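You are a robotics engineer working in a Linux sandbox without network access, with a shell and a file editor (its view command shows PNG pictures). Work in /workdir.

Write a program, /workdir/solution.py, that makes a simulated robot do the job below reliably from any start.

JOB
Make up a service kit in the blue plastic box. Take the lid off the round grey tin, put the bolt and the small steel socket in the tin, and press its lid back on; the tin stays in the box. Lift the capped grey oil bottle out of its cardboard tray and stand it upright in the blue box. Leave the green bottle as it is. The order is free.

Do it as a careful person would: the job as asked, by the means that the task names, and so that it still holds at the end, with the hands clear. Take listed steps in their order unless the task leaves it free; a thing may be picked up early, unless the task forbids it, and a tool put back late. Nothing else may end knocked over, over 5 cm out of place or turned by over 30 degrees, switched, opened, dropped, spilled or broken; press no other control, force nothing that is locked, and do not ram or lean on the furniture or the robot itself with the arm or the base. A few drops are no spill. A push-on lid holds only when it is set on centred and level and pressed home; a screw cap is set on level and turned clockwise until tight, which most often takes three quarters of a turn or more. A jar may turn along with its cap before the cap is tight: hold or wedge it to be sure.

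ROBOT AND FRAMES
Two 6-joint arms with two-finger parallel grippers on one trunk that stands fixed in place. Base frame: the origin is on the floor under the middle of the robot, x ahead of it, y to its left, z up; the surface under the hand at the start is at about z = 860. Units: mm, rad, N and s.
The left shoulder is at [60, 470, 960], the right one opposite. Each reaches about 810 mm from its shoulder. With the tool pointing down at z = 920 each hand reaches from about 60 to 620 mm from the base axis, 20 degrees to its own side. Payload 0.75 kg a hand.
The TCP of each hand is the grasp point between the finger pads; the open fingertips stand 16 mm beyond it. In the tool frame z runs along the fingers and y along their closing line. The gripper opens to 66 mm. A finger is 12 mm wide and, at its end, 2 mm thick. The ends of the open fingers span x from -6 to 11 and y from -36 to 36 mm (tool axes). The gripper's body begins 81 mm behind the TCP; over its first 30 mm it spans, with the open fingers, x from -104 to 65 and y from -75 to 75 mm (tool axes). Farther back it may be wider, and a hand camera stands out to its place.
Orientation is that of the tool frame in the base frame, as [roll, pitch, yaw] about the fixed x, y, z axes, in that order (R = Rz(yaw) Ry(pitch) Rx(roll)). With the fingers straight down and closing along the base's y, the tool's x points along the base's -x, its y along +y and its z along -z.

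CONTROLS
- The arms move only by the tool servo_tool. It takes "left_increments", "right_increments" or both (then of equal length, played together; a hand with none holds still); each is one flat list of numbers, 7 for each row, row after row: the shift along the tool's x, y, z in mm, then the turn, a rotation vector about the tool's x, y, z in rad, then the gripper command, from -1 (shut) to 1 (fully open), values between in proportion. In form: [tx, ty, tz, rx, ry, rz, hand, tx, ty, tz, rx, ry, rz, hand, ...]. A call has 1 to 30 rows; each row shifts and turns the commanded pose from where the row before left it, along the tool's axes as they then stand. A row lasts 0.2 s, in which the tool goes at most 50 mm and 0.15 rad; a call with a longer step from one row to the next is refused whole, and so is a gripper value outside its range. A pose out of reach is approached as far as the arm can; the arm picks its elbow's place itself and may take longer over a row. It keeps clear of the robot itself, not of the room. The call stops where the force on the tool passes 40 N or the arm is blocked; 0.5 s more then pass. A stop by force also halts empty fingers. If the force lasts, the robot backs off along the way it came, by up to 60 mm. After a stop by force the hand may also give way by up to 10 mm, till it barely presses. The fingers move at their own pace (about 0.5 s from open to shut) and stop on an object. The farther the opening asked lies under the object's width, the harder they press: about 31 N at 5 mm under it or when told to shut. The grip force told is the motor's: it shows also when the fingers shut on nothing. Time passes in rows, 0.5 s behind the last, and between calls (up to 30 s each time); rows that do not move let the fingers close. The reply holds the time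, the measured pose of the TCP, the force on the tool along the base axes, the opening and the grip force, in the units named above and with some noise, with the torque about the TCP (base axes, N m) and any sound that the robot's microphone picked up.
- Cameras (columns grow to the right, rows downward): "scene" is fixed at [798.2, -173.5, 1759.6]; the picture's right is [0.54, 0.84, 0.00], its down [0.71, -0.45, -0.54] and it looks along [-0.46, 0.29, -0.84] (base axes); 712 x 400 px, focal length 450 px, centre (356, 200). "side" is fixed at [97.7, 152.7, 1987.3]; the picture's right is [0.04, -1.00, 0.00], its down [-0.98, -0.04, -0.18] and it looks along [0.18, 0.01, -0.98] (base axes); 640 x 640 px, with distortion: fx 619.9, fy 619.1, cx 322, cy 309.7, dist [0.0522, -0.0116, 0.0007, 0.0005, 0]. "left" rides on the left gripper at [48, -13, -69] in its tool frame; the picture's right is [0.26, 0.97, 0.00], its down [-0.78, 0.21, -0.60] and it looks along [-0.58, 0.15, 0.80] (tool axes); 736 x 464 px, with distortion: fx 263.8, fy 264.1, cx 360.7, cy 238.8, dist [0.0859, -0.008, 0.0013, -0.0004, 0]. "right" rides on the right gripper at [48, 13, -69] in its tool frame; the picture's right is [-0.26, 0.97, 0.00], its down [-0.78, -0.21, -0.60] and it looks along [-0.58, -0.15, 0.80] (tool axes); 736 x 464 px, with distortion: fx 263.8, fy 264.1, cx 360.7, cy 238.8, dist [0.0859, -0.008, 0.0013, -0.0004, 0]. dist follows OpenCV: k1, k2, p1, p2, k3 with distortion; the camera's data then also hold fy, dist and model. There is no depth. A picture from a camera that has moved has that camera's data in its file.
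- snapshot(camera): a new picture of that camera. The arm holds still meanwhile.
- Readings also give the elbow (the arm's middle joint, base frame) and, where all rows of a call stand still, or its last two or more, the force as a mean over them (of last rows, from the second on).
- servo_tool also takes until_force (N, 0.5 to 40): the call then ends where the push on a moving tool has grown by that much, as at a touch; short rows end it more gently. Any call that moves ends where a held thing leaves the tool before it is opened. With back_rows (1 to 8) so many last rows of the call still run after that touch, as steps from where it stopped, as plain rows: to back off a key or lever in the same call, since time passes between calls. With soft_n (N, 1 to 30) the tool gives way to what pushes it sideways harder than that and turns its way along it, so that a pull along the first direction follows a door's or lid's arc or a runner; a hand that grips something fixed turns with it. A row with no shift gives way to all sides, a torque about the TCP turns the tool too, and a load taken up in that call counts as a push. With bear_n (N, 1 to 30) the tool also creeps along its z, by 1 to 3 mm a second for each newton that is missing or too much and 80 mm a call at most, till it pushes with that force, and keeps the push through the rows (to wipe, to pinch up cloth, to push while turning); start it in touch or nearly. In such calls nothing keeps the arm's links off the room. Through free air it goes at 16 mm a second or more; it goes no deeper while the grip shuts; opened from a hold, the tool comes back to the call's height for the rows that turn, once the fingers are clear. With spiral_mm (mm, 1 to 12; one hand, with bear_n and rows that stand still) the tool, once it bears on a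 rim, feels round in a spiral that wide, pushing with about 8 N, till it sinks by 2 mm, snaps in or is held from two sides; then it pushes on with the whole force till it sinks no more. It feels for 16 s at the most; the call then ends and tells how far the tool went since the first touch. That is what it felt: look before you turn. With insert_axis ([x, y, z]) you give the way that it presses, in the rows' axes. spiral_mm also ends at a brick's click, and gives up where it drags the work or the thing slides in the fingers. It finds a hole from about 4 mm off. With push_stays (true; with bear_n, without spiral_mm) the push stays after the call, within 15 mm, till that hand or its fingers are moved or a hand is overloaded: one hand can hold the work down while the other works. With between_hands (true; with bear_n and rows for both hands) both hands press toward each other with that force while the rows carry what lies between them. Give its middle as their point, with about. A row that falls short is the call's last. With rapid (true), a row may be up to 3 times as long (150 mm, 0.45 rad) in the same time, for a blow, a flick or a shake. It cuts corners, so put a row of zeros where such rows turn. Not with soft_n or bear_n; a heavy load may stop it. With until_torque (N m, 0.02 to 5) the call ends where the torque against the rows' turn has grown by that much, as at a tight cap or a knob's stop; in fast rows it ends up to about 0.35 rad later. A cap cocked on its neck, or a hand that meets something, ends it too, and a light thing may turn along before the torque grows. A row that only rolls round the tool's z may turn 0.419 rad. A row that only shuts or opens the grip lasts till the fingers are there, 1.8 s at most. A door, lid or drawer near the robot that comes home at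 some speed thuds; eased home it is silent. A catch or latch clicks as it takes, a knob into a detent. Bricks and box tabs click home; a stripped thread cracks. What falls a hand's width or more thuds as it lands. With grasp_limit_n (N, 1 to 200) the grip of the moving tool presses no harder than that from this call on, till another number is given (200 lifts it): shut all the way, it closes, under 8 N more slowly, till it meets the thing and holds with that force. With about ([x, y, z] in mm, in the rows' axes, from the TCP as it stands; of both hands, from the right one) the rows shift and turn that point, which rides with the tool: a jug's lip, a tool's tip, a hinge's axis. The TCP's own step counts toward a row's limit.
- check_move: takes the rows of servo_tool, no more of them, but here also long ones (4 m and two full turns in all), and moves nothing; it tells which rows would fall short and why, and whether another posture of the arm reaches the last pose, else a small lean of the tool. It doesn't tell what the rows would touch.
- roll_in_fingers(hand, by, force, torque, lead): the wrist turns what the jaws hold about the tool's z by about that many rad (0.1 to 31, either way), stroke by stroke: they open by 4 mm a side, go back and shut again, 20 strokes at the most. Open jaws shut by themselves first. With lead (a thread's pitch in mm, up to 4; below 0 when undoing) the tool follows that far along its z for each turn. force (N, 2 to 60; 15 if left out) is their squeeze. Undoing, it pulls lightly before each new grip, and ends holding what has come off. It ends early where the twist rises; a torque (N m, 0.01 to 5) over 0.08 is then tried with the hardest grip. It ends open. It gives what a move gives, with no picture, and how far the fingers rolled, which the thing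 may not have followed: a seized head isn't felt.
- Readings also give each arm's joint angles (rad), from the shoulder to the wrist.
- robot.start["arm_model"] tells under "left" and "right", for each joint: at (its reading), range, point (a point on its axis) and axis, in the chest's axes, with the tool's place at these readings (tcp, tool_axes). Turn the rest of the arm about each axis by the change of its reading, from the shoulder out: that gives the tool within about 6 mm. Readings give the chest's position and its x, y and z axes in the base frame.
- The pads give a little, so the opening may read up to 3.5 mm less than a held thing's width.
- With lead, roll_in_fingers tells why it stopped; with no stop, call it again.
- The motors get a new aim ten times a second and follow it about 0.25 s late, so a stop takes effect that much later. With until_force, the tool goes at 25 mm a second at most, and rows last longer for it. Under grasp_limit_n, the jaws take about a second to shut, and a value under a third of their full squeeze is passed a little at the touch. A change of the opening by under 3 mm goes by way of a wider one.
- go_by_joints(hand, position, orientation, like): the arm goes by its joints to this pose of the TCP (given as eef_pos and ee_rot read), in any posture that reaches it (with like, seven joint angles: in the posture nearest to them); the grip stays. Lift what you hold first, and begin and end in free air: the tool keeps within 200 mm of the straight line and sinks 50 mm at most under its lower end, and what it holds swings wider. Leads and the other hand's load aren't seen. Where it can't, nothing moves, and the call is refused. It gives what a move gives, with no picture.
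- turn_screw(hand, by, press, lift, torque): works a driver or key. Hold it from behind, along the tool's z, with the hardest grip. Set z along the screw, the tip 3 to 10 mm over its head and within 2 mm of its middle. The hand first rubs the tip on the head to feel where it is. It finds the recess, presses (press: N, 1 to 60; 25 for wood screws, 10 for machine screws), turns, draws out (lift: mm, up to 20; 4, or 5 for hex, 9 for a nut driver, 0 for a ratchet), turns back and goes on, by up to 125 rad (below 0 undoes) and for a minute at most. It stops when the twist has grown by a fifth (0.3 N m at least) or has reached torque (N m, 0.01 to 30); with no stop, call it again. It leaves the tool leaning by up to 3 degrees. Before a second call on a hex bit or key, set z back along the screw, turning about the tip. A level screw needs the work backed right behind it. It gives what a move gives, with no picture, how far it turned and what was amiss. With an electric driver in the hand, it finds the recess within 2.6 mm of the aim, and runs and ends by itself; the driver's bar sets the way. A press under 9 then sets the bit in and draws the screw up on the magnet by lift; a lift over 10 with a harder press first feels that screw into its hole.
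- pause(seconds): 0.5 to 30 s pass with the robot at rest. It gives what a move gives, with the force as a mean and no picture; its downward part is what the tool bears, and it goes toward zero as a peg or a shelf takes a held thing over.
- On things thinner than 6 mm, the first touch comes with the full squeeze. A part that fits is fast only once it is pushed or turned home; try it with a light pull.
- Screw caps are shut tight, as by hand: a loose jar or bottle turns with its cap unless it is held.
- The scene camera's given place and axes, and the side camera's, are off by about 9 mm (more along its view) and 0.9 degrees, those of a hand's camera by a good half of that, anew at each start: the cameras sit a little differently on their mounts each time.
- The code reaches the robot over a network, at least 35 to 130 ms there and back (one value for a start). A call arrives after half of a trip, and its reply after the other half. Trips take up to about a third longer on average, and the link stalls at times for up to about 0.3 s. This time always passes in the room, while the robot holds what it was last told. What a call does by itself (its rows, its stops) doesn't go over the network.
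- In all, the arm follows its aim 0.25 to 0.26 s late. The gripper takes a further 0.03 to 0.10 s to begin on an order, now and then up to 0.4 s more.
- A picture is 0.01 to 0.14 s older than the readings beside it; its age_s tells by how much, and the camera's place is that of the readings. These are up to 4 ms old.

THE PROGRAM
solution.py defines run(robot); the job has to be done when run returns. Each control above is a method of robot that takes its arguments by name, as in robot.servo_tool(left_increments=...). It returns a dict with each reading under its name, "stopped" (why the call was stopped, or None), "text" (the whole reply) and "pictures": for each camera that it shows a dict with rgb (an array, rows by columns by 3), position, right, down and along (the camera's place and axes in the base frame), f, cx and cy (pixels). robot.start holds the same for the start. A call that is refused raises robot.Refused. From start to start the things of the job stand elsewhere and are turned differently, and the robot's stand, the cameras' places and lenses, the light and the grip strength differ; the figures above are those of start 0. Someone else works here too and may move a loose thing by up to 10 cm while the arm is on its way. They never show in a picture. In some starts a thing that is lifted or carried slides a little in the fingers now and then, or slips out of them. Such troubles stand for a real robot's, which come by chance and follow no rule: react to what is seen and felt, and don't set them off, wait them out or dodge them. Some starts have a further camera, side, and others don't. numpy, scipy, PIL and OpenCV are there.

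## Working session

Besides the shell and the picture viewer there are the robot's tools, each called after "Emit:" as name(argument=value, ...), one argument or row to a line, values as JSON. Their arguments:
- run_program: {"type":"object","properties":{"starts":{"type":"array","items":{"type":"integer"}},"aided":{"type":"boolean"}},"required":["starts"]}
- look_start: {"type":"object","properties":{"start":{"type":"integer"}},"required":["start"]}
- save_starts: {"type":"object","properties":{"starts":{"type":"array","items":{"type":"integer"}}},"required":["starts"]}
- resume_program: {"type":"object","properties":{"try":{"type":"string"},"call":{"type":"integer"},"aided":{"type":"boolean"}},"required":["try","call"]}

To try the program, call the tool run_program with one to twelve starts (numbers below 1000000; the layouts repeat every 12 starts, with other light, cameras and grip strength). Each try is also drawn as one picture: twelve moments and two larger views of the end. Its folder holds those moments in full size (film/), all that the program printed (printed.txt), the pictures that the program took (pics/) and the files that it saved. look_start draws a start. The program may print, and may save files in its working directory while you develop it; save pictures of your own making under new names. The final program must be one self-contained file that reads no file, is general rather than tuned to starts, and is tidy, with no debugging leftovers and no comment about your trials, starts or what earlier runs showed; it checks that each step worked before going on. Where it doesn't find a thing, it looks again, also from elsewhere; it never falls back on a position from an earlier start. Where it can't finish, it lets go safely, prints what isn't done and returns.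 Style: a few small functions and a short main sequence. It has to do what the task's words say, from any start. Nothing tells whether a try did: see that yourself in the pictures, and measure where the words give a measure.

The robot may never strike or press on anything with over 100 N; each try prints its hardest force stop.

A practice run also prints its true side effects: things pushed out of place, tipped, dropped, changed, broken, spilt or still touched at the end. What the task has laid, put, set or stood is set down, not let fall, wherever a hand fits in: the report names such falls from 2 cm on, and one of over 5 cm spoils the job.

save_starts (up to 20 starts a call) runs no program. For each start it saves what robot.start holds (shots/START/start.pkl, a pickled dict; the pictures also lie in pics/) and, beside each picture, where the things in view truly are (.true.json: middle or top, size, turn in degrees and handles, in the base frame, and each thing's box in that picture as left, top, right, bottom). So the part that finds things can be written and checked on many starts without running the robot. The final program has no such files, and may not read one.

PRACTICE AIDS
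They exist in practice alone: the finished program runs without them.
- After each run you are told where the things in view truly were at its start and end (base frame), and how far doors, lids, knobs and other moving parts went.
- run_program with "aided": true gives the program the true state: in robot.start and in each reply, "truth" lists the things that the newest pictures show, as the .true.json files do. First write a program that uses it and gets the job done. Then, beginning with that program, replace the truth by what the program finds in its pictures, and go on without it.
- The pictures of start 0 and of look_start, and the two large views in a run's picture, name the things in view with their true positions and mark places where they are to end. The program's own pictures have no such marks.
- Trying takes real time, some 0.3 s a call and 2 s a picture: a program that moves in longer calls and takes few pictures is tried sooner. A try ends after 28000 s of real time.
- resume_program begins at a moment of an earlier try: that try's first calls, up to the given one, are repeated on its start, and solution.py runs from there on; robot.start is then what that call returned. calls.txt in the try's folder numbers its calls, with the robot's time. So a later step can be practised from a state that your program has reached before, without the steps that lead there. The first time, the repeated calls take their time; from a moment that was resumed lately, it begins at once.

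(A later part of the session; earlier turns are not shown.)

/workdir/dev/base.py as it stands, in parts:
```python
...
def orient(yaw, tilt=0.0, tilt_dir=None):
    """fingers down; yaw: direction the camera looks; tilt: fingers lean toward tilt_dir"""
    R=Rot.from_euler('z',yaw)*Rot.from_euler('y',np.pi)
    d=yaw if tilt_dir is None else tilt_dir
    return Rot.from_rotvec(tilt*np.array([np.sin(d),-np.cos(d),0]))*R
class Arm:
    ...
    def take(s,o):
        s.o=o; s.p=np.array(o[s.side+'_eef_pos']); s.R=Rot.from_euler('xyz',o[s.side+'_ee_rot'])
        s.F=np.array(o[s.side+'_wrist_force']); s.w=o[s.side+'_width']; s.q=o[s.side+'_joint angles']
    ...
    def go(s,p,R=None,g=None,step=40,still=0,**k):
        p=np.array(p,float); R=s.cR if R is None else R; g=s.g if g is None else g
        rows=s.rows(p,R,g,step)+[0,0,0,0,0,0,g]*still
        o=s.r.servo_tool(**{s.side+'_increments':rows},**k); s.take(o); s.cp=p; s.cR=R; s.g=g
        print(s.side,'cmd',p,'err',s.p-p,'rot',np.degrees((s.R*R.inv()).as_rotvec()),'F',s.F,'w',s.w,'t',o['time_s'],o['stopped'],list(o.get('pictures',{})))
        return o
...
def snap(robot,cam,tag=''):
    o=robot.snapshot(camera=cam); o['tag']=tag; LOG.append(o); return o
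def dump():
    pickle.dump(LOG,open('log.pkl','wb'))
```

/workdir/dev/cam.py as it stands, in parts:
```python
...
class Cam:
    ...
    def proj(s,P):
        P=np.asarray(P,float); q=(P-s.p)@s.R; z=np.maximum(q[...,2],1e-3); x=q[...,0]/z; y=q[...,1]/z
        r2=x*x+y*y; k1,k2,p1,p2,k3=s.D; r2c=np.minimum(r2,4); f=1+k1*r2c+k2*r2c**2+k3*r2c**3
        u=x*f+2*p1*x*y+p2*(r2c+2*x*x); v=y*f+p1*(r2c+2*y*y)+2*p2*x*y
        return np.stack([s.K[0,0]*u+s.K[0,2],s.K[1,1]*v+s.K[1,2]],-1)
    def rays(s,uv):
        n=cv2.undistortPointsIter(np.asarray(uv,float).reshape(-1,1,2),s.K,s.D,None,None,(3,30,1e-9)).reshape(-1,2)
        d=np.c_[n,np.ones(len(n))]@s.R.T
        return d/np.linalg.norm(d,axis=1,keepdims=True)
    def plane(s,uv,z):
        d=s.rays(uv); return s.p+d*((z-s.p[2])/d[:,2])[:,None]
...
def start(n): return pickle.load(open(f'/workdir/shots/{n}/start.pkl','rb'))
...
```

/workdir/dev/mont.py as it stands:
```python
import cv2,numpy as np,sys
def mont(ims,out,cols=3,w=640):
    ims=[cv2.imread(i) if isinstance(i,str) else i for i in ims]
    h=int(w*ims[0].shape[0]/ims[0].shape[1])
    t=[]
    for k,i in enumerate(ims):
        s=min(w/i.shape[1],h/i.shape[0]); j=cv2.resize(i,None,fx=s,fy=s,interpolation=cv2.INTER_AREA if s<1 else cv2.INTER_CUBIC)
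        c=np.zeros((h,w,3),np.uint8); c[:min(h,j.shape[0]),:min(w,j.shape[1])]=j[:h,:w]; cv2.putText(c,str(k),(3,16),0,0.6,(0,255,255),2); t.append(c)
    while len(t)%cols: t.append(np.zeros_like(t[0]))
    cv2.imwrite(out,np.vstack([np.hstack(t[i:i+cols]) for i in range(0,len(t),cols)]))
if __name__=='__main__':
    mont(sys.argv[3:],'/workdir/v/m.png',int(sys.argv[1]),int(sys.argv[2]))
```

View /workdir/v/m.png

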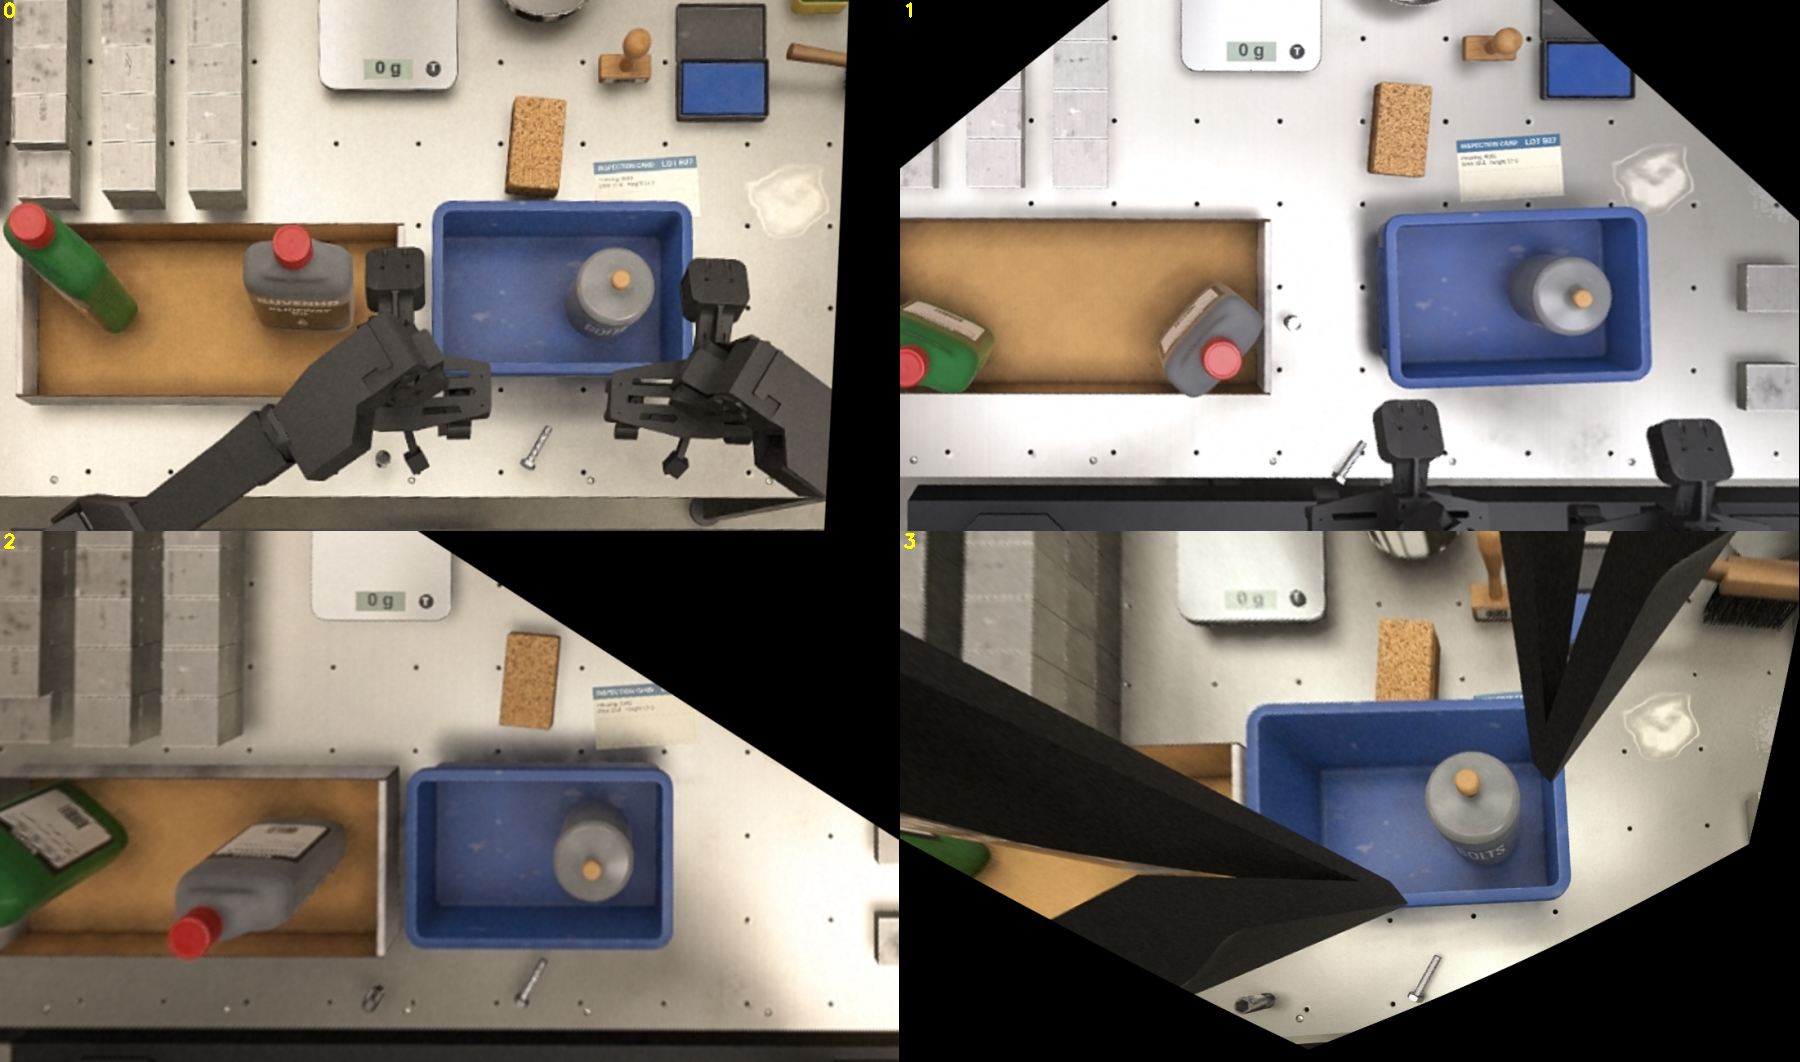

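```bash
cd /workdir/dev; cat > holes.py <<'E'
from cam import *
from scipy.optimize import least_squares
def holes(c):
    g=cv2.cvtColor(c.rgb,cv2.COLOR_RGB2GRAY).astype(np.float32)
    g=cv2.GaussianBlur(g,(0,0),0.7)
    bg=cv2.morphologyEx(g,cv2.MORPH_CLOSE,cv2.getStructuringElement(cv2.MORPH_RECT,(31,31)))
    r=g/np.maximum(bg,1)
    n,lab,st,ce=cv2.connectedComponentsWithStats(((r<0.62)&(bg>70)).astype(np.uint8))
    out=[]
    for i in range(1,n):
        x,y,w,h,a=st[i]
        if a<3 or a>700 or x<3 or y<3 or x+w>g.shape[1]-3 or y+h>g.shape[0]-3: continue
        d=c.rays(ce[i])[0]
        if d[2]>-0.3: continue
        q=c.plane([ce[i],ce[i]+[1,0],ce[i]+[0,1]],860); J=np.array([q[1,:2]-q[0,:2],q[2,:2]-q[0,:2]]).T
        A=a*abs(np.linalg.det(J))
        if not 12<A<90: continue
        m=lab[y:y+h,x:x+w]==i; yy,xx=np.nonzero(m)
        ev=np.linalg.eigvalsh(J@(np.cov(xx,yy)+np.eye(2)/12)@J.T)
        if ev[1]>3*ev[0] or A<0.8*4*np.pi*np.sqrt(ev[0]*ev[1]): continue
        wt=(1-r[y:y+h,x:x+w])[m]
        ring=r[y-3:y+h+3,x-3:x+w+3]; ring=np.r_[ring[0],ring[-1],ring[:,0],ring[:,-1]]
        if ring.min()<0.7: continue
        out.append([x+(xx*wt).sum()/wt.sum(),y+(yy*wt).sum()/wt.sum(),A])
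    return np.array(out).reshape(-1,3)
def fit(c,H,phase,verbose=False):
    d=c.rays(H[:,:2]); best=[]
    g=np.radians(np.arange(-7,7.1,0.7)); rv=np.stack(np.meshgrid(g,g,g),-1).reshape(-1,3)
    D=np.einsum('kij,nj->kni',Rot.from_rotvec(rv).as_matrix(),d)
    t=(860-c.p[2])/np.minimum(D[...,2],-.05); P=c.p[:2]+D[...,:2]*t[...,None]
    e=np.linalg.norm((P-phase+50)%100-50,axis=-1)
    sc=np.exp(-(e/12)**2).sum(1)
    res=[]
    for k in np.argsort(-sc)[:8]:
        x=np.r_[rv[k],0,0,0]; ok=e[k]<20; G=np.round((P[k]-phase)/100)*100+phase
        for it in range(3):
            def r(x,ok):
                q=np.c_[G[ok],np.full(ok.sum(),860)]-c.p-x[3:]; q/=np.linalg.norm(q,axis=1,keepdims=True)
                return (Rot.from_rotvec(x[:3]).apply(d[ok])-q)*c.K[0,0]
            if ok.sum()<3: break
            x=least_squares(lambda x:np.r_[r(x,ok).ravel(),x[3:]/60],x,loss='soft_l1',f_scale=0.5,x_scale=[.01]*3+[1]*3).x
            rr=np.linalg.norm(r(x,np.ones(len(d),bool)),axis=1); ok=rr<(4,2,1.5)[it]
        else: res.append((ok.sum(),-np.sqrt((rr[ok]**2).mean()),x,ok))
    return max(res,key=lambda t:t[:2]) if res else None
if __name__=='__main__':
    L=pickle.load(open('../runs/002_start0/log.pkl','rb'))
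    for o in L:
        n,p=list(o['pictures'].items())[0]; c=Cam(p); H=holes(c)
        f=fit(c,H,np.array([725,-10.])) if len(H)>2 else None
        if f: print(n,c.p,len(H),np.median(H[:,2]).round(),f[0],round(-f[1],2),'rot',np.degrees(f[2][:3]),'cam',np.degrees(c.R.T@f[2][:3]),'pos',f[2][3:])
        else: print(n,len(H))
E
python3 holes.py
```

```text
right [ 213.2 -114.9 1190.8] 10 26.0 10 0.09 rot [-2.  -2.2 -3.2] cam [-2.6 -3.   1.8] pos [-16.6   1.6  -2.5]
right [ 304.1 -171.4 1171.4] 9 26.0 9 0.08 rot [-1.9 -2.1 -3.2] cam [-1.2 -4.   1. ] pos [-18.9   4.2  -1. ]
right [ 354.6 -192.3 1126.2] 5 21.0 5 0.05 rot [-2.1 -1.8 -2.9] cam [-0.8 -3.9  0.7] pos [-19.4   5.1   0.2]
right [ 393.2 -163.2 1081.4] 5 19.0 5 0.02 rot [-2.1 -1.9 -2.8] cam [-0.9 -3.8  0.6] pos [-20.6   3.9   0.5]
right [ 392.2 -128.2 1081.7] 5 20.0 5 0.07 rot [-2.4 -1.6 -2.9] cam [-2.1 -3.3  1.2] pos [-20.2   2.3   0. ]
right [ 259.5 -118.7 1061.2] 5 27.0 5 0.14 rot [-1.7 -2.5 -2.4] cam [-1.5 -3.5  0.5] pos [-17.5   2.8   0.3]
right [232.1 -74.1 994.8] 5 25.0 4 0.15 rot [-1.5 -2.7 -1.9] cam [-1.8 -3.1  0. ] pos [-17.7   1.5   0.7]
right [240.  -18.5 993.1] 3 20.0 3 0.01 rot [-2.  -2.4 -1.8] cam [-3.1 -0.9  1.6] pos [-21.2  -1.9  -0.4]
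right [ 274.  -102.3  991.8] 3 19.0 3 0.01 rot [-0.5 -1.9 -2. ] cam [ 0.4 -2.7  0.4] pos [-18.5   4.6   1.7]
right [ 240.3  -84.2 1055.3] 4 24.0 4 0.15 rot [-1.3 -2.8 -2.4] cam [-1.1 -3.7  0.3] pos [-18.    2.9  -0.1]
right [ 217.5   -4.1 1010.9] 4 24.0 4 0.12 rot [-0.7 -1.7 -2.3] cam [-0.5 -2.9  0.2] pos [-17.1   1.2   1.9]
right [ 256.6 -269.5 1014.6] 9 24.0 9 0.28 rot [-1.9 -1.9 -1.7] cam [-0.9 -3.  -0.1] pos [-16.8   4.    2. ]
right [ 285.5 -248.2 1184.1] 11 25.0 11 0.1 rot [-3.3 -2.9 -2.3] cam [-0.8 -4.6  1.7] pos [-17.5   8.1  -2.4]
right [ 285.8 -247.5 1183.9] 9 27.0 9 0.09 rot [-3.2 -2.8 -2.3] cam [-0.8 -4.5  1.8] pos [-16.9   7.3  -2.2]
right [ 286.1 -247.7 1183.7] 7 24.0 7 0.09 rot [-3.2 -2.8 -2.3] cam [-0.8 -4.4  1.8] pos [-16.8   7.3  -1.8]
side [  97.7  152.7 1987.3] 11 26.0 11 0.12 rot [ 0.  -0.8  0.1] cam [ 0.8 -0.  -0.1] pos [-11.1   0.1 -13.8]
scene 1
```

```bash
cd /workdir; cat >> dev/base.py <<'E'
def fk(m,q,chest=np.array([0,0,960.])):
    R=Rot.identity(); t=np.zeros(3); J=[]
    for i in (0,1,3,4,5,6):
        a=np.array(m['axis'][i]); a/=np.linalg.norm(a); pt=np.array(m['point'][i])
        J.append((R.apply(a),R.apply(pt)+t+chest))
        r=Rot.from_rotvec(a*(q[i]-m['at'][i])); t=R.apply(pt-r.apply(pt))+t; R=R*r
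    p=R.apply(m['tcp'])+t+chest
    return p,R*Rot.from_matrix(np.array(m['tool_axes']).T),np.array([np.r_[np.cross(a,p-pt),a] for a,pt in J]).T
E
cat > dev/e2.py <<'E'
def run(robot):
    A=Arm(robot,'right'); B=Arm(robot,'left'); M=robot.start['arm_model']
    def dq(A):
        p,R,J=fk(M[A.side],A.q)
        e=np.r_[A.p-A.cp,(A.R*A.cR.inv()).as_rotvec()]
        print('      dq mrad',1000*np.linalg.solve(J,e),'fkerr',p-A.p)
    A.go((400,-170,1050),orient(0.7)); dq(A)
    for i in range(4): A.go(A.cp); dq(A)
    for i in range(4): A.go(A.cp-[0,0,3]); dq(A)
    for i in range(9): A.go(A.cp+[0,0,3]); dq(A)
    for i in range(6): A.go(A.cp+[2,2,0]); dq(A)
    for i in range(6): A.go(A.cp+[2,-2,0]); dq(A)
    o=robot.pause(seconds=10); A.take(o); print(A.p-A.cp); dq(A)
    # hand-eye: roll about the tool z
    for yaw in (-0.6,0.2,1.0,1.8,2.6):
        A.go((320,-330,1100),orient(yaw),still=1); dq(A); snap(robot,'right','roll')
    A.go((320,-330,1100),orient(0.7))
    for g in (0.6,0.2,-0.2,-0.6,-1,1):
        A.go(A.cp,g=g,still=2); snap(robot,'right','g')
    # left looks at the right gripper
    A.go((280,-100,1050),orient(np.pi/2))
    B.go((280,130,1100),orient(-np.pi/2,0.6),still=1); snap(robot,'left','grip')
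    A.go(A.cp,g=-1,still=2); snap(robot,'left','grip')
    A.go(A.cp,orient(0),still=2); snap(robot,'left','grip')
    A.go(A.cp,g=1); A.go((280,-250,1100),orient(0.7))
    B.go((290,60,1100),orient(0.3,0.3)); 
    B.go((300,130,1080),orient(0.5,0.7),still=1); snap(robot,'left','bottle')
    B.go((260,250,1150),orient(0.0,0.0),still=1)
    A.go((330,-170,1000),orient(0.3,0.5)); A.go((375,-160,965),orient(0.3,0.7),still=1); snap(robot,'right','tin')
    dump()
E
cat dev/base.py dev/e2.py > solution.py
```

```text
(no output)
```

Emit:
run_program(
  starts=[0],
  aided=true,
)

```text
start 0: the program ran to its end; ended at 85 s after 70 calls; force stops 0; side effects: none; picture: runs/003_start0/film.png
truly, at the start (base frame, mm): bolt tin middle [450.0, -130.0, 899.0], turned -90.0 degrees; bolt middle [275.0, -54.0, 869.0], turned -31.0 degrees; socket middle [259.0, 136.0, 874.0], turned -120.0 degrees; slideway oil bottle middle [443.0, 230.0, 974.0], turned -92.0 degrees; box top [450.0, -70.0, 864.0], turned -90.0 degrees; coolant bottle middle [464.0, 490.0, 974.0], turned -131.0 degrees; lid middle [443.0, 230.0, 1078.0], turned -92.0 degrees; lid middle [450.0, -130.0, 942.0], turned -90.0 degrees; parts box middle [450.0, -70.0, 897.0], turned -90.0 degrees; spare cardboard tray middle [430.0, 340.0, 886.0], turned 0.0 degrees; inspection card middle [595.0, -190.0, 860.0], turned -86.0 degrees; lid middle [464.0, 490.0, 1078.0], turned -131.0 degrees
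truly, at the end (base frame, mm): bolt tin middle [450.0, -130.0, 899.0], turned -90.0 degrees; bolt middle [275.0, -54.0, 869.0], turned -31.0 degrees; socket middle [259.0, 136.0, 874.0], turned -120.0 degrees; slideway oil bottle middle [443.0, 230.0, 974.0], turned -92.0 degrees; box top [450.0, -70.0, 864.0], turned -90.0 degrees; coolant bottle middle [464.0, 490.0, 974.0], turned -131.0 degrees; lid middle [450.0, -130.0, 942.0], turned -90.0 degrees; parts box middle [450.0, -70.0, 897.0], turned -90.0 degrees; lid middle [443.0, 230.0, 1078.0], turned -92.0 degrees; inspection card middle [595.0, -190.0, 860.0], turned -86.0 degrees; sanding block middle [640.0, -50.0, 875.0], turned -5.0 degrees; lid middle [464.0, 490.0, 1078.0], turned -131.0 degrees; spare cardboard tray middle [430.0, 340.0, 886.0], turned 0.0 degrees; tarnished aluminium block middle [330.0, -500.0, 870.0], turned -90.0 degrees; aluminium block middle [450.0, -500.0, 870.0], turned -90.0 degrees; rubber stamp middle [740.0, -160.0, 899.0], turned -90.0 degrees
truly, parts that move: degreaser bottle trigger turns from 0 (shut) to 20 (open) degrees: -0 at the start, -0 to -0 on the way, -0 at the end
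4.5 5.6] w 66.0 t 43.2 None []
      dq mrad [-10.9   6.4   4.4  12.7  -3.6  -4.2] fkerr [ 0.1 -0.2  0.1]
right cmd [ 320. -330. 1100.] err [ 1.3 -0.3 -3.2] rot [ 0.4  0.6 -0.3] F [10.5  5.7  6.9] w 66.0 t 45.5 None []
      dq mrad [-10.9   6.    4.9  11.9  -5.   -4.4] fkerr [ 0.4 -0.2  0.1]
right cmd [ 320. -330. 1100.] err [ 1.2 -0.6 -3.2] rot [ 0.4  0.7 -0.1] F [4.6 3.7 0.2] w 66.0 t 47.8 None []
      dq mrad [-11.5   6.6   4.3  11.6  -3.   -8.9] fkerr [ 0.1  0.1 -0.5]
right cmd [ 320. -330. 1100.] err [ 0.3 -1.  -2.4] rot [0.3 0.8 0.3] F [-0.7 -0.4 -5.5] w 66.0 t 51.5 None []
right cmd [ 320. -330. 1100.] err [ 0.6 -0.7 -2.5] rot [ 0.4  0.6 -0.3] F [8.7 2.8 5. ] w 52.8 t 52.9 None []
right cmd [ 320. -330. 1100.] err [ 0.5 -0.7 -2.4] rot [ 0.4  0.6 -0.3] F [ 0.7  0.9 -3.6] w 40.0 t 54.4 None []
right cmd [ 320. -330. 1100.] err [ 0.5 -0.7 -2.2] rot [ 0.4  0.6 -0.3] F [ 1.7  0.  -3. ] w 26.0 t 55.9 None []
right cmd [ 320. -330. 1100.] err [ 0.5 -0.7 -2.1] rot [ 0.4  0.6 -0.2] F [ 0.7 -0.8 -2.1] w 12.8 t 57.4 None []
right cmd [ 320. -330. 1100.] err [ 0.5 -0.8 -2.1] rot [ 0.4  0.6 -0.2] F [ 1.3  0.  -4.2] w 0.0 t 58.9 None []
right cmd [ 320. -330. 1100.] err [ 0.5 -0.8 -1.9] rot [ 0.4  0.5 -0.2] F [ 0.5 -0.6 -3.5] w 66.0 t 60.6 None []
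right cmd [ 280. -100. 1050.] err [-1.7 -3.2  3. ] rot [ 0.4 -0.2 -0.7] F [ -9.4 -15.6  -9. ] w 66.0 t 62.9 None []
left cmd [ 280.  130. 1100.] err [ 1.7 -2.  -4.8] rot [0.7 0.6 0. ] F [ 10.9 -12.8   6.8] w 66.0 t 66.3 None []
right cmd [ 280. -100. 1050.] err [-1.4 -2.2  2.8] rot [ 0.2 -0.1 -0. ] F [-4.5 -7.9 -3. ] w 0.0 t 68.0 None []
right cmd [ 280. -100. 1050.] err [-1.3 -1.5  3.2] rot [ 0.3 -0.1  0.2] F [-3.  -6.3 -0.3] w 0.0 t 71.7 None []
right cmd [ 280. -100. 1050.] err [-1.3 -1.4  3.2] rot [ 0.3 -0.1  0.2] F [-3.5 -5.1 -0.8] w 66.0 t 73.0 None []
right cmd [ 280. -250. 1100.] err [ 2.8  3.1 -3.8] rot [ 0.   0.3 -0.3] F [ 9.1 11.7  6.2] w 66.0 t 74.8 None []
left cmd [ 290.   60. 1100.] err [-0.8  1.7  2.1] rot [-0.2 -0.2 -0.4] F [ -8.5  21.6 -13.8] w 66.0 t 78.4 None []
left cmd [ 300.  130. 1080.] err [ 0.9 -3.6 -8. ] rot [0.9 0.6 0. ] F [  7.7 -18.8   5.8] w 66.0 t 80.0 None []
left cmd [ 260.  250. 1150.] err [ 1.3 -1.6 -7.2] rot [ 0.7  0.8 -0.1] F [-0.1 -2.  -8.7] w 66.0 t 82.3 None []
right cmd [ 330. -170. 1000.] err [ 0.1 -2.1  7.8] rot [ 0.8  0.1 -0.3] F [2.6 1.3 5.4] w 66.0 t 83.9 None []
right cmd [ 375. -160.  965.] err [-0.4  1.1  6.5] rot [ 0.9 -0.3 -0.2] F [0.3 1.8 6.1] w 66.0 t 85.1 None []
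```

```bash
cd /workdir; R=$(ls -d runs/* | tail -1); echo $R; cat $R/printed.txt | paste - - | sed -e 's/right cmd//; s/None \[\]//; s/w 66.0//; s/  */ /g' | cut -c1-190 | head -36; python3 dev/mont.py 3 640 $(ls $R/pics/*.png | tail -n 5)
```

```text
runs/003_start0
 [ 400. -170. 1050.] err [-2. -0.8 1.8] rot [ 0.1 0.3 -0.2] F [-14.6 -12.1 -7. ] t 1.8 	 dq mrad [-0.9 -5.2 1.9 5.7 6.2 3. ] fkerr [-0.2 0.1 -0.5]
 [ 400. -170. 1050.] err [-0.7 -0.9 1.2] rot [ 0.1 0.3 -0. ] F [-13.5 -12.1 -7.8] t 2.6 	 dq mrad [-3. -1.8 -1.3 5.7 6. -2. ] fkerr [-0.2 0.2 -0.2]
 [ 400. -170. 1050.] err [-0.5 -0.8 1.3] rot [ 0.2 0.3 -0. ] F [-13.1 -11.1 -5.7] t 3.4 	 dq mrad [-3.1 -1.6 -1.8 5.7 5.4 -2.1] fkerr [-0.1 0.3 0.3]
 [ 400. -170. 1050.] err [-0.4 -0.7 1.5] rot [ 0.2 0.3 -0. ] F [-13.1 -10.2 -5. ] t 4.2 	 dq mrad [-3.1 -1. -3.5 5.7 6.4 -2.1] fkerr [-0.2 0.2 0.1]
 [ 400. -170. 1050.] err [-0.2 -0.7 1.5] rot [ 0.2 0.3 -0. ] F [-11.8 -9.7 -5.7] t 5.0 	 dq mrad [-3.4 -0.4 -4.4 5.7 6.7 -2.4] fkerr [-0.2 0.4 -0. ]
 [ 400. -170. 1047.] err [0.9 0.3 4. ] rot [ 0.4 -0. -0. ] F [6.4 5.1 7.7] t 5.8 	 dq mrad [ -3.2 0.8 -14.6 5.5 8.7 -2.3] fkerr [-0.2 0.3 0.2]
 [ 400. -170. 1044.] err [1.2 0.7 3.3] rot [ 0.5 -0.1 -0. ] F [6.2 5. 7.4] t 6.6 	 dq mrad [ -3. 0.8 -12.2 5.5 4.3 -2.2] fkerr [-0.3 0.1 -0. ]
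 [ 400. -170. 1041.] err [0.8 0.4 2. ] rot [ 0.3 0.2 -0. ] F [8.2 6.2 7.2] t 7.4 	 dq mrad [ -3. 3. -11.2 5.6 7.1 -2.2] fkerr [-0.3 0.1 0.1]
 [ 400. -170. 1038.] err [0.7 0.2 1. ] rot [ 0.3 0.1 -0.1] F [8.1 7. 7.1] t 8.2 	 dq mrad [-3.1 1.1 -5. 5.6 1.8 -0.4] fkerr [-0.3 0.2 -0.1]
 [ 400. -170. 1041.] err [ 0.5 0. -2.2] rot [ 0.2 0.2 -0.1] F [-2.4 -2.2 -2.8] t 9.0 	 dq mrad [-3.2 0.9 5.9 5.6 -7. -0.5] fkerr [-0.1 0.4 0.1]
 [ 400. -170. 1044.] err [-0.1 -0.4 -3.9] rot [ 0.1 0.4 -0. ] F [-12.5 -10.6 -9.6] t 9.8 	 dq mrad [-3. 1.7 10.5 5.7 -7.3 -2.3] fkerr [-0.4 -0.1 0. ]
 [ 400. -170. 1047.] err [-0.4 -0.5 -3.2] rot [ 0.1 0.4 -0. ] F [-12.1 -10.5 -9.3] t 10.6 	 dq mrad [-2.8 0.5 9.9 5.7 -5.6 -2. ] fkerr [-0.2 0. -0.1]
 [ 400. -170. 1050.] err [-0.5 -0.7 -2.6] rot [ 0.1 0.3 -0. ] F [-12.8 -11.3 -9.7] t 11.4 	 dq mrad [-2.9 -1.8 11.5 5.7 -6.8 -2.1] fkerr [-0.2 0.1 -0.1]
 [ 400. -170. 1053.] err [-0.9 -1. -3. ] rot [ 0.1 0.4 -0. ] F [-12. -11.2 -9.1] t 12.2 	 dq mrad [-2.9 -2.5 13.8 5.7 -6.5 -2. ] fkerr [-0.2 0.1 -0. ]
 [ 400. -170. 1056.] err [-0.8 -0.9 -2. ] rot [ 0.1 0.3 -0. ] F [-12.7 -12.3 -10.5] t 13.0 	 dq mrad [-2.8 -3.3 11.7 5.7 -5.5 -1.9] fkerr [-0.1 0.1 0.2]
 [ 400. -170. 1059.] err [-0.7 -0.9 -0.4] rot [ 0.2 0.2 -0. ] F [-13.7 -12.7 -9.6] t 13.8 	 dq mrad [-2.9 -4.8 8.7 5.6 -4. -1.9] fkerr [0. 0.3 0.3]
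 [ 400. -170. 1062.] err [-0.9 -1.3 0.3] rot [ 0.2 0.2 -0. ] F [-15.3 -13. -11.7] t 14.6 	 dq mrad [-3.3 -6.2 8.5 5.6 -2.3 -2.2] fkerr [-0.1 0.4 0.2]
 [ 400. -170. 1065.] err [-1. -1.2 -0.6] rot [ 0.3 0.1 -0. ] F [-14.8 -13.4 -11.6] t 15.4 	 dq mrad [-3. -8.4 14.8 5.6 -8.5 -1.9] fkerr [-0.2 0.1 0.2]
 [ 402. -168. 1065.] err [-1.5 -1.8 1.9] rot [ 0.4 -0. -0. ] F [-15.6 -14.4 -10.1] t 16.2 	 dq mrad [ -2.8 -12.7 13. 4.5 -5.4 -1.8] fkerr [-0.2 0.1 -0.4]
 [ 404. -166. 1065.] err [-1.3 -1.9 2.1] rot [ 0.4 -0. -0. ] F [-16.4 -14.6 -11.3] t 17.0 	 dq mrad [ -3.2 -12.4 12. 4.5 -4.7 -2.1] fkerr [-0. 0.3 0.3]
 [ 406. -164. 1065.] err [-0.7 -1.6 2.4] rot [ 0.3 -0. -0. ] F [-16.1 -14.3 -11. ] t 17.8 	 dq mrad [-3.6 -8.7 5.4 4.6 -0.8 -2.4] fkerr [-0.1 0.2 -0.1]
 [ 408. -162. 1065.] err [-0.8 -1.6 1.4] rot [ 0.4 -0. -0. ] F [-16.5 -16.7 -11.7] t 18.6 	 dq mrad [ -3.4 -10.7 12. 4.6 -6.4 -2.3] fkerr [-0. -0.1 0. ]
 [ 410. -160. 1065.] err [-0.4 -1.6 2.3] rot [ 0.4 -0. -0. ] F [-16.9 -14.9 -11. ] t 19.4 	 dq mrad [-3.9 -8.8 6.1 4.6 -2.4 -2.8] fkerr [-0.3 -0.2 -0.3]
 [ 412. -158. 1065.] err [-0.2 -1.6 2.6] rot [ 0.3 -0. -0. ] F [-17.5 -16.3 -10.5] t 20.2 	 dq mrad [-4.2 -7. 2.3 4.6 0.6 -3. ] fkerr [-0.1 -0.1 0.3]
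 [ 414. -160. 1065.] err [-1.9 0.4 2.4] rot [ 0.3 -0. -0. ] F [-18.2 -14.9 -11.2] t 21.0 	 dq mrad [ 1.4 -7. 3. 4.6 -0.1 2.6] fkerr [-0.2 0.1 0.3]
 [ 416. -162. 1065.] err [-2.4 0.8 2.1] rot [ 0.3 -0. -0. ] F [-11.6 -8.9 -6.6] t 21.8 	 dq mrad [ 2.7 -7.8 5.3 4.6 -1.6 4. ] fkerr [ 0. 0. -0.3]
 [ 418. -164. 1065.] err [-1.9 0.1 1.8] rot [ 0.3 -0. -0. ] F [-14.9 -11.6 -9.6] t 22.6 	 dq mrad [ 0.9 -8.4 7.4 4.6 -3. 2.1] fkerr [-0.3 0.3 -0. ]
 [ 420. -166. 1065.] err [-2.2 0.6 1.7] rot [ 0.3 -0. -0. ] F [-12.8 -9.8 -6.9] t 23.4 	 dq mrad [ 2.1 -8.1 7.2 4.7 -3.1 3.3] fkerr [ 0.2 -0.1 -0.3]
 [ 422. -168. 1065.] err [-1.5 -0.4 1.7] rot [ 0.3 -0. -0. ] F [-13.6 -10.3 -7.3] t 24.2 	 dq mrad [-0.6 -8.6 8. 4.7 -3.3 0.7] fkerr [-0.1 0.1 -0.3]
 [ 424. -170. 1065.] err [-1.8 -0.4 1.7] rot [ 0.3 -0. -0. ] F [-13.6 -10.3 -7.5] t 25.0 	 dq mrad [-0.2 -9.7 9.7 4.7 -3.9 1.1] fkerr [ 0. -0.1 -0.3]
[-0.6 -0.7 1.9]	 dq mrad [-2.7 -7.1 4.9 5.7 -2.7 -0.3] fkerr [-0.2 0.4 0. ]
 [ 320. -330. 1100.] err [ 3.1 1.6 -3. ] rot [0.4 0.7 0.4] F [11.7 7.9 6.3] t 38.6 	 dq mrad [ -8.2 15. -4.9 12.1 -3. -13.4] fkerr [ 0.1 -0.3 -0.1]
 [ 320. -330. 1100.] err [ 1.3 -0.2 -3.1] rot [ 0.4 0.7 -0.3] F [6.3 4.9 1.5] t 40.9 	 dq mrad [-10.2 7.7 2.8 11.4 -2.3 -4.6] fkerr [ 0.2 -0.1 -0. ]
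 [ 320. -330. 1100.] err [ 1.1 -0.2 -3.2] rot [ 0.5 0.7 -0.3] F [9.3 4.5 5.6] t 43.2 	 dq mrad [-10.9 6.4 4.4 12.7 -3.6 -4.2] fkerr [ 0.1 -0.2 0.1]
 [ 320. -330. 1100.] err [ 1.3 -0.3 -3.2] rot [ 0.4 0.6 -0.3] F [10.5 5.7 6.9] t 45.5 	 dq mrad [-10.9 6. 4.9 11.9 -5. -4.4] fkerr [ 0.4 -0.2 0.1]
 [ 320. -330. 1100.] err [ 1.2 -0.6 -3.2] rot [ 0.4 0.7 -0.1] F [4.6 3.7 0.2] t 47.8 	 dq mrad [-11.5 6.6 4.3 11.6 -3. -8.9] fkerr [ 0.1 0.1 -0.5]
```

View /workdir/v/m.png

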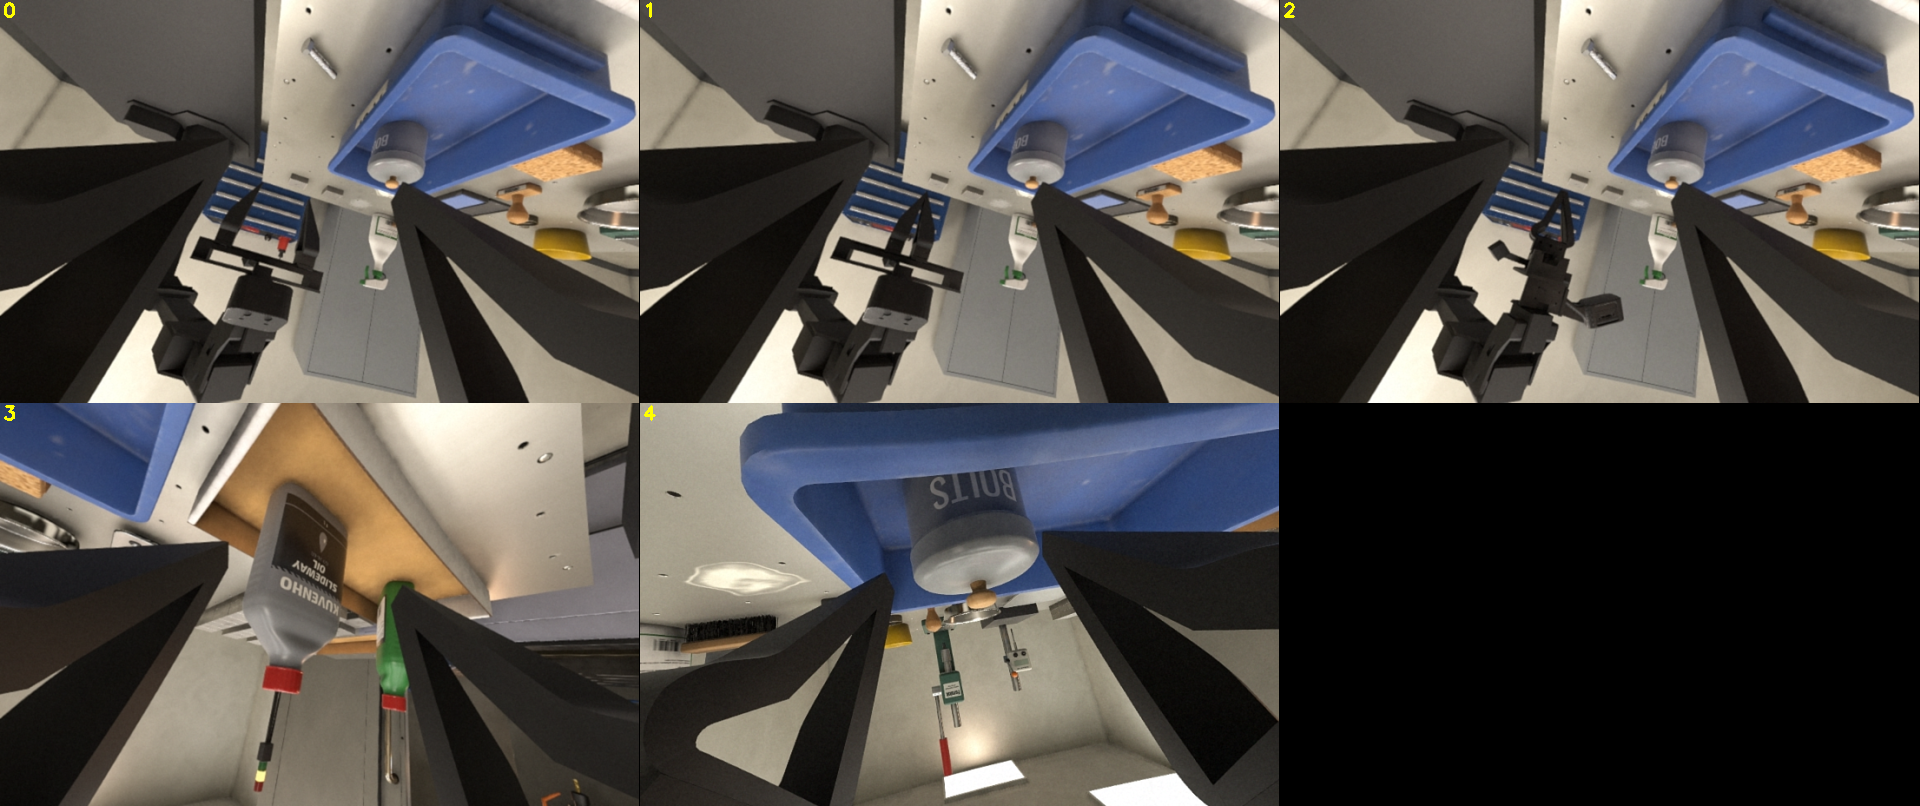

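```bash
cd /workdir/dev; cat > a1.py <<'E'
from holes import *
from mont import mont
L=pickle.load(open('../runs/003_start0/log.pkl','rb'))
cs=[]
for o in L:
    n,p=list(o['pictures'].items())[0]; c=Cam(p); H=holes(c)
    f=fit(c,H,np.array([742,-13.])) if len(H)>2 else None
    if f:
        print(o['tag'],n,c.p,len(H),f[0],round(-f[1],2),'rot',np.degrees(f[2][:3]),'cam',np.degrees(c.R.T@f[2][:3]),'pos',f[2][3:])
        c.R=Rot.from_rotvec(f[2][:3]).as_matrix()@c.R; c.p=c.p+f[2][3:]
    else: print(n,len(H))
    cs.append(c)
def vert(c,O,half,z0,z1,res,u=None):
    d=np.array(O)-c.p[:2]; d/=np.linalg.norm(d); u=np.array([d[1],-d[0],0]) if u is None else np.array(u)
    Z,U=np.meshgrid(np.arange(z1,z0,-res),np.arange(-half,half,res),indexing='ij')
    P=np.r_[O,0]+U[...,None]*u+Z[...,None]*[0,0,1]
    uv=c.proj(P).astype(np.float32); im=bgr(cv2.remap(c.rgb,uv[...,0],uv[...,1],cv2.INTER_CUBIC))
    im=(255*(im/255.)**0.6).astype(np.uint8)
    for z in range(int(z0),int(z1),10):
        y=int((z1-z)/res); cv2.line(im,(0,y),(12,y),(0,0,255)); cv2.putText(im,str(z),(14,y+4),0,0.35,(0,0,255))
        for x in range(-int(half//10*10),int(half),10): cv2.circle(im,(int((x+half)/res),y),1,(0,255,0),-1)
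    return im
ims=[vert(cs[-4],(280,-100),80,1020,1180,0.25,(1,0,0)),vert(cs[-3],(280,-100),80,1020,1180,0.25,(1,0,0)),vert(cs[-2],(443,230),70,960,1100,0.25),vert(cs[-1],(450,-130),60,880,1000,0.2)]
mont(ims,'../v/m.png',2,640)
E
python3 a1.py
```

```text
roll right [ 291.9 -290.9 1166.6] 9 8 0.06 rot [-3.1 -1.  -2.9] cam [-3.  -2.7  1.6] pos [-2.8 -0.4 -1.9]
roll right [ 273.4 -326.8 1166.5] 9 9 0.1 rot [-2.7 -1.4 -2.9] cam [-1.6 -3.8  0.8] pos [-0.8  1.5 -0.7]
roll right [ 285.9 -363.2 1166.4] 11 11 0.09 rot [-2.1 -1.4 -2.9] cam [ 0.3 -3.7  0.9] pos [-0.8  3.5  0.6]
roll right [ 320.9 -379.7 1165.8] 12 12 0.1 rot [-1.7 -1.  -2.9] cam [ 1.7 -2.6  1.7] pos [-2.7  5.6  1.5]
roll right [ 357.  -366.1 1165.4] 6 6 0.07 rot [-1.7 -0.4 -2.8] cam [ 1.5 -1.   2.8] pos [-4.7  5.7  1.4]
g right [ 277.2 -351.6 1167. ] 10 10 0.09 rot [-2.3 -1.5 -2.8] cam [-0.4 -3.8  0.7] pos [-0.3  2.6 -0.1]
g right [ 277.1 -351.6 1167.1] 11 11 0.2 rot [-2.2 -1.4 -2.9] cam [-0.4 -3.8  0.8] pos [-0.2  2.5 -0. ]
g right [ 277.1 -351.6 1167.3] 10 10 0.11 rot [-2.2 -1.4 -2.9] cam [-0.4 -3.8  0.8] pos [-0.3  2.5 -0.1]
g right [ 277.1 -351.6 1167.4] 10 10 0.1 rot [-2.3 -1.4 -2.9] cam [-0.3 -3.9  0.7] pos [-0.3  2.9  0.1]
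g right [ 277.2 -351.4 1167.6] 12 12 0.14 rot [-2.3 -1.4 -2.8] cam [-0.4 -3.8  0.7] pos [-0.4  2.4  0. ]
g right [ 277.1 -351.4 1167.8] 10 10 0.1 rot [-2.2 -1.5 -2.9] cam [-0.4 -3.8  0.7] pos [-0.6  2.2 -0.2]
grip left [ 269.1  206.8 1125.2] 3 3 0.03 rot [-6.2  4.1  3.3] cam [-5.6  0.4 -5.9] pos [ -5.8 -12.6   1.1]
grip left [ 269.  207. 1125.] 4 4 0.07 rot [-5.8  4.   3.3] cam [-5.3  0.5 -5.7] pos [ -6.3 -13.7   3.4]
grip left [ 268.8  207.4 1125. ] 3 3 0.03 rot [-6.1  4.   3.4] cam [-5.6  0.6 -5.8] pos [ -6.8 -13.    1.3]
bottle left [ 236.    76.5 1092.9] 4 4 0.1 rot [-3.7  4.8  2.2] cam [ 5.6  3.1 -0.5] pos [-1.9  1.  -6.9]
right 1
```

View /workdir/v/m.png

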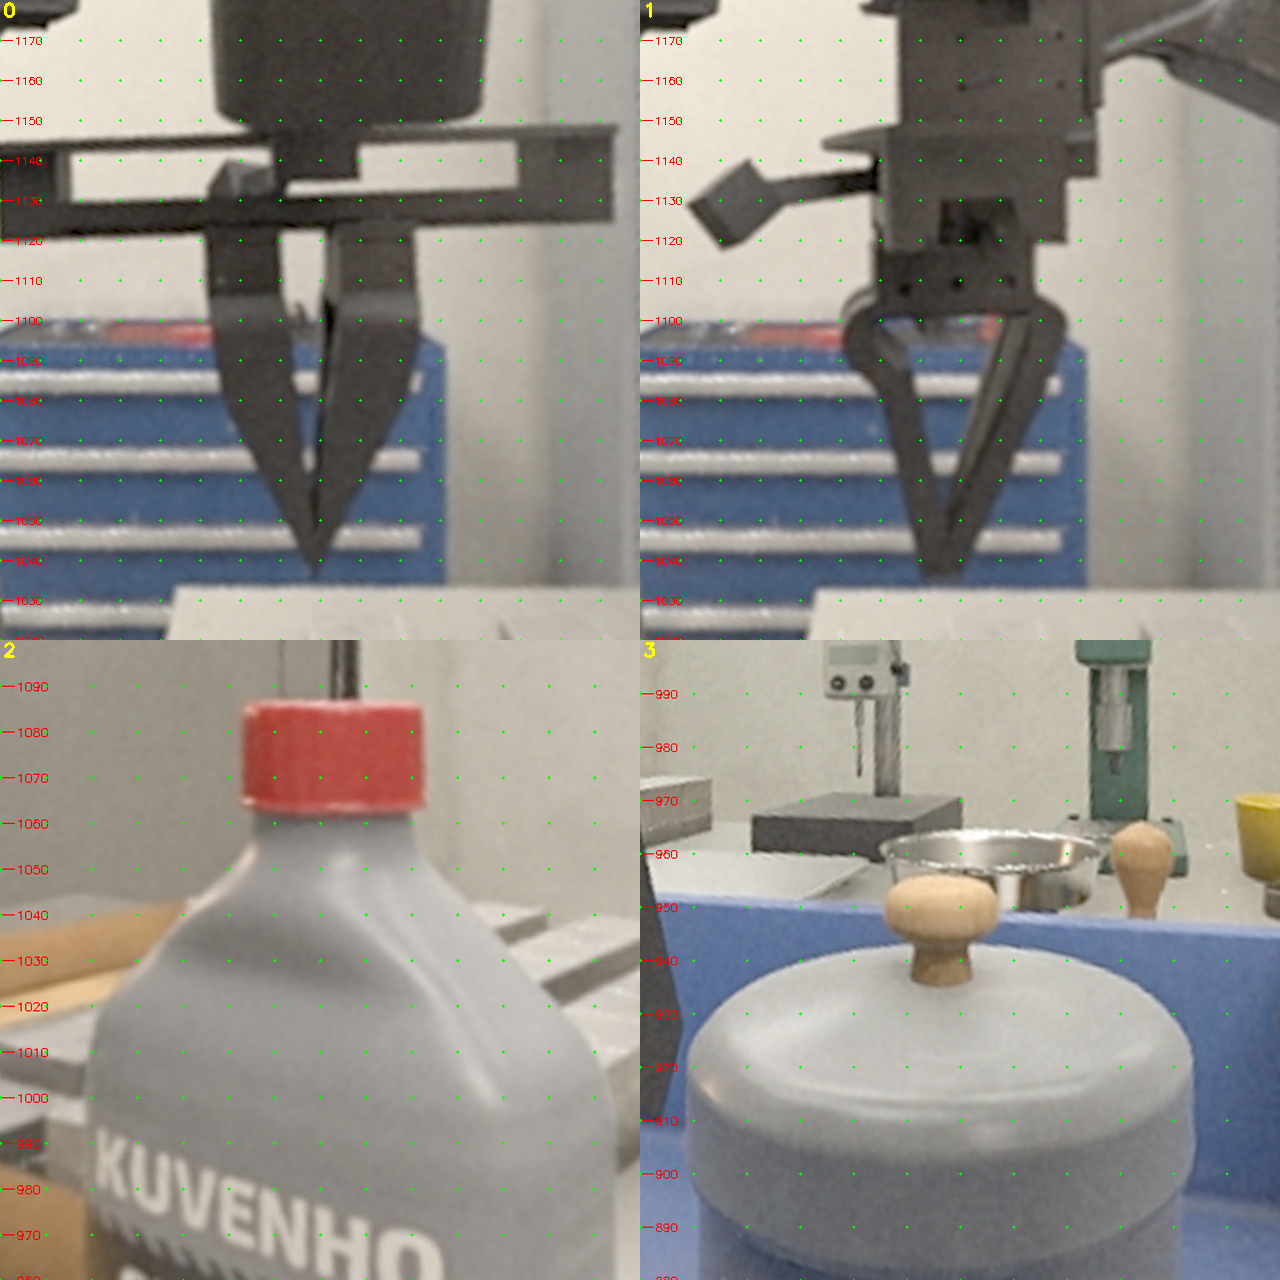

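```bash
cd /workdir/dev; cat > a2.py <<'E'
from holes import *
from mont import mont
L=pickle.load(open('../runs/003_start0/log.pkl','rb'))
G=[o['pictures']['right']['rgb'] for o in L if o['tag']=='g']
R=np.max([o['pictures']['right']['rgb'] for o in L if o['tag']=='roll'],0)
ims=[bgr((255*(i[110:330,190:590]/255.)**0.5).astype(np.uint8)) for i in (R,G[1],G[3],G[4])]
mont(ims,'../v/m.png',2,800)
E
python3 a2.py
```

```text
(no output)
```

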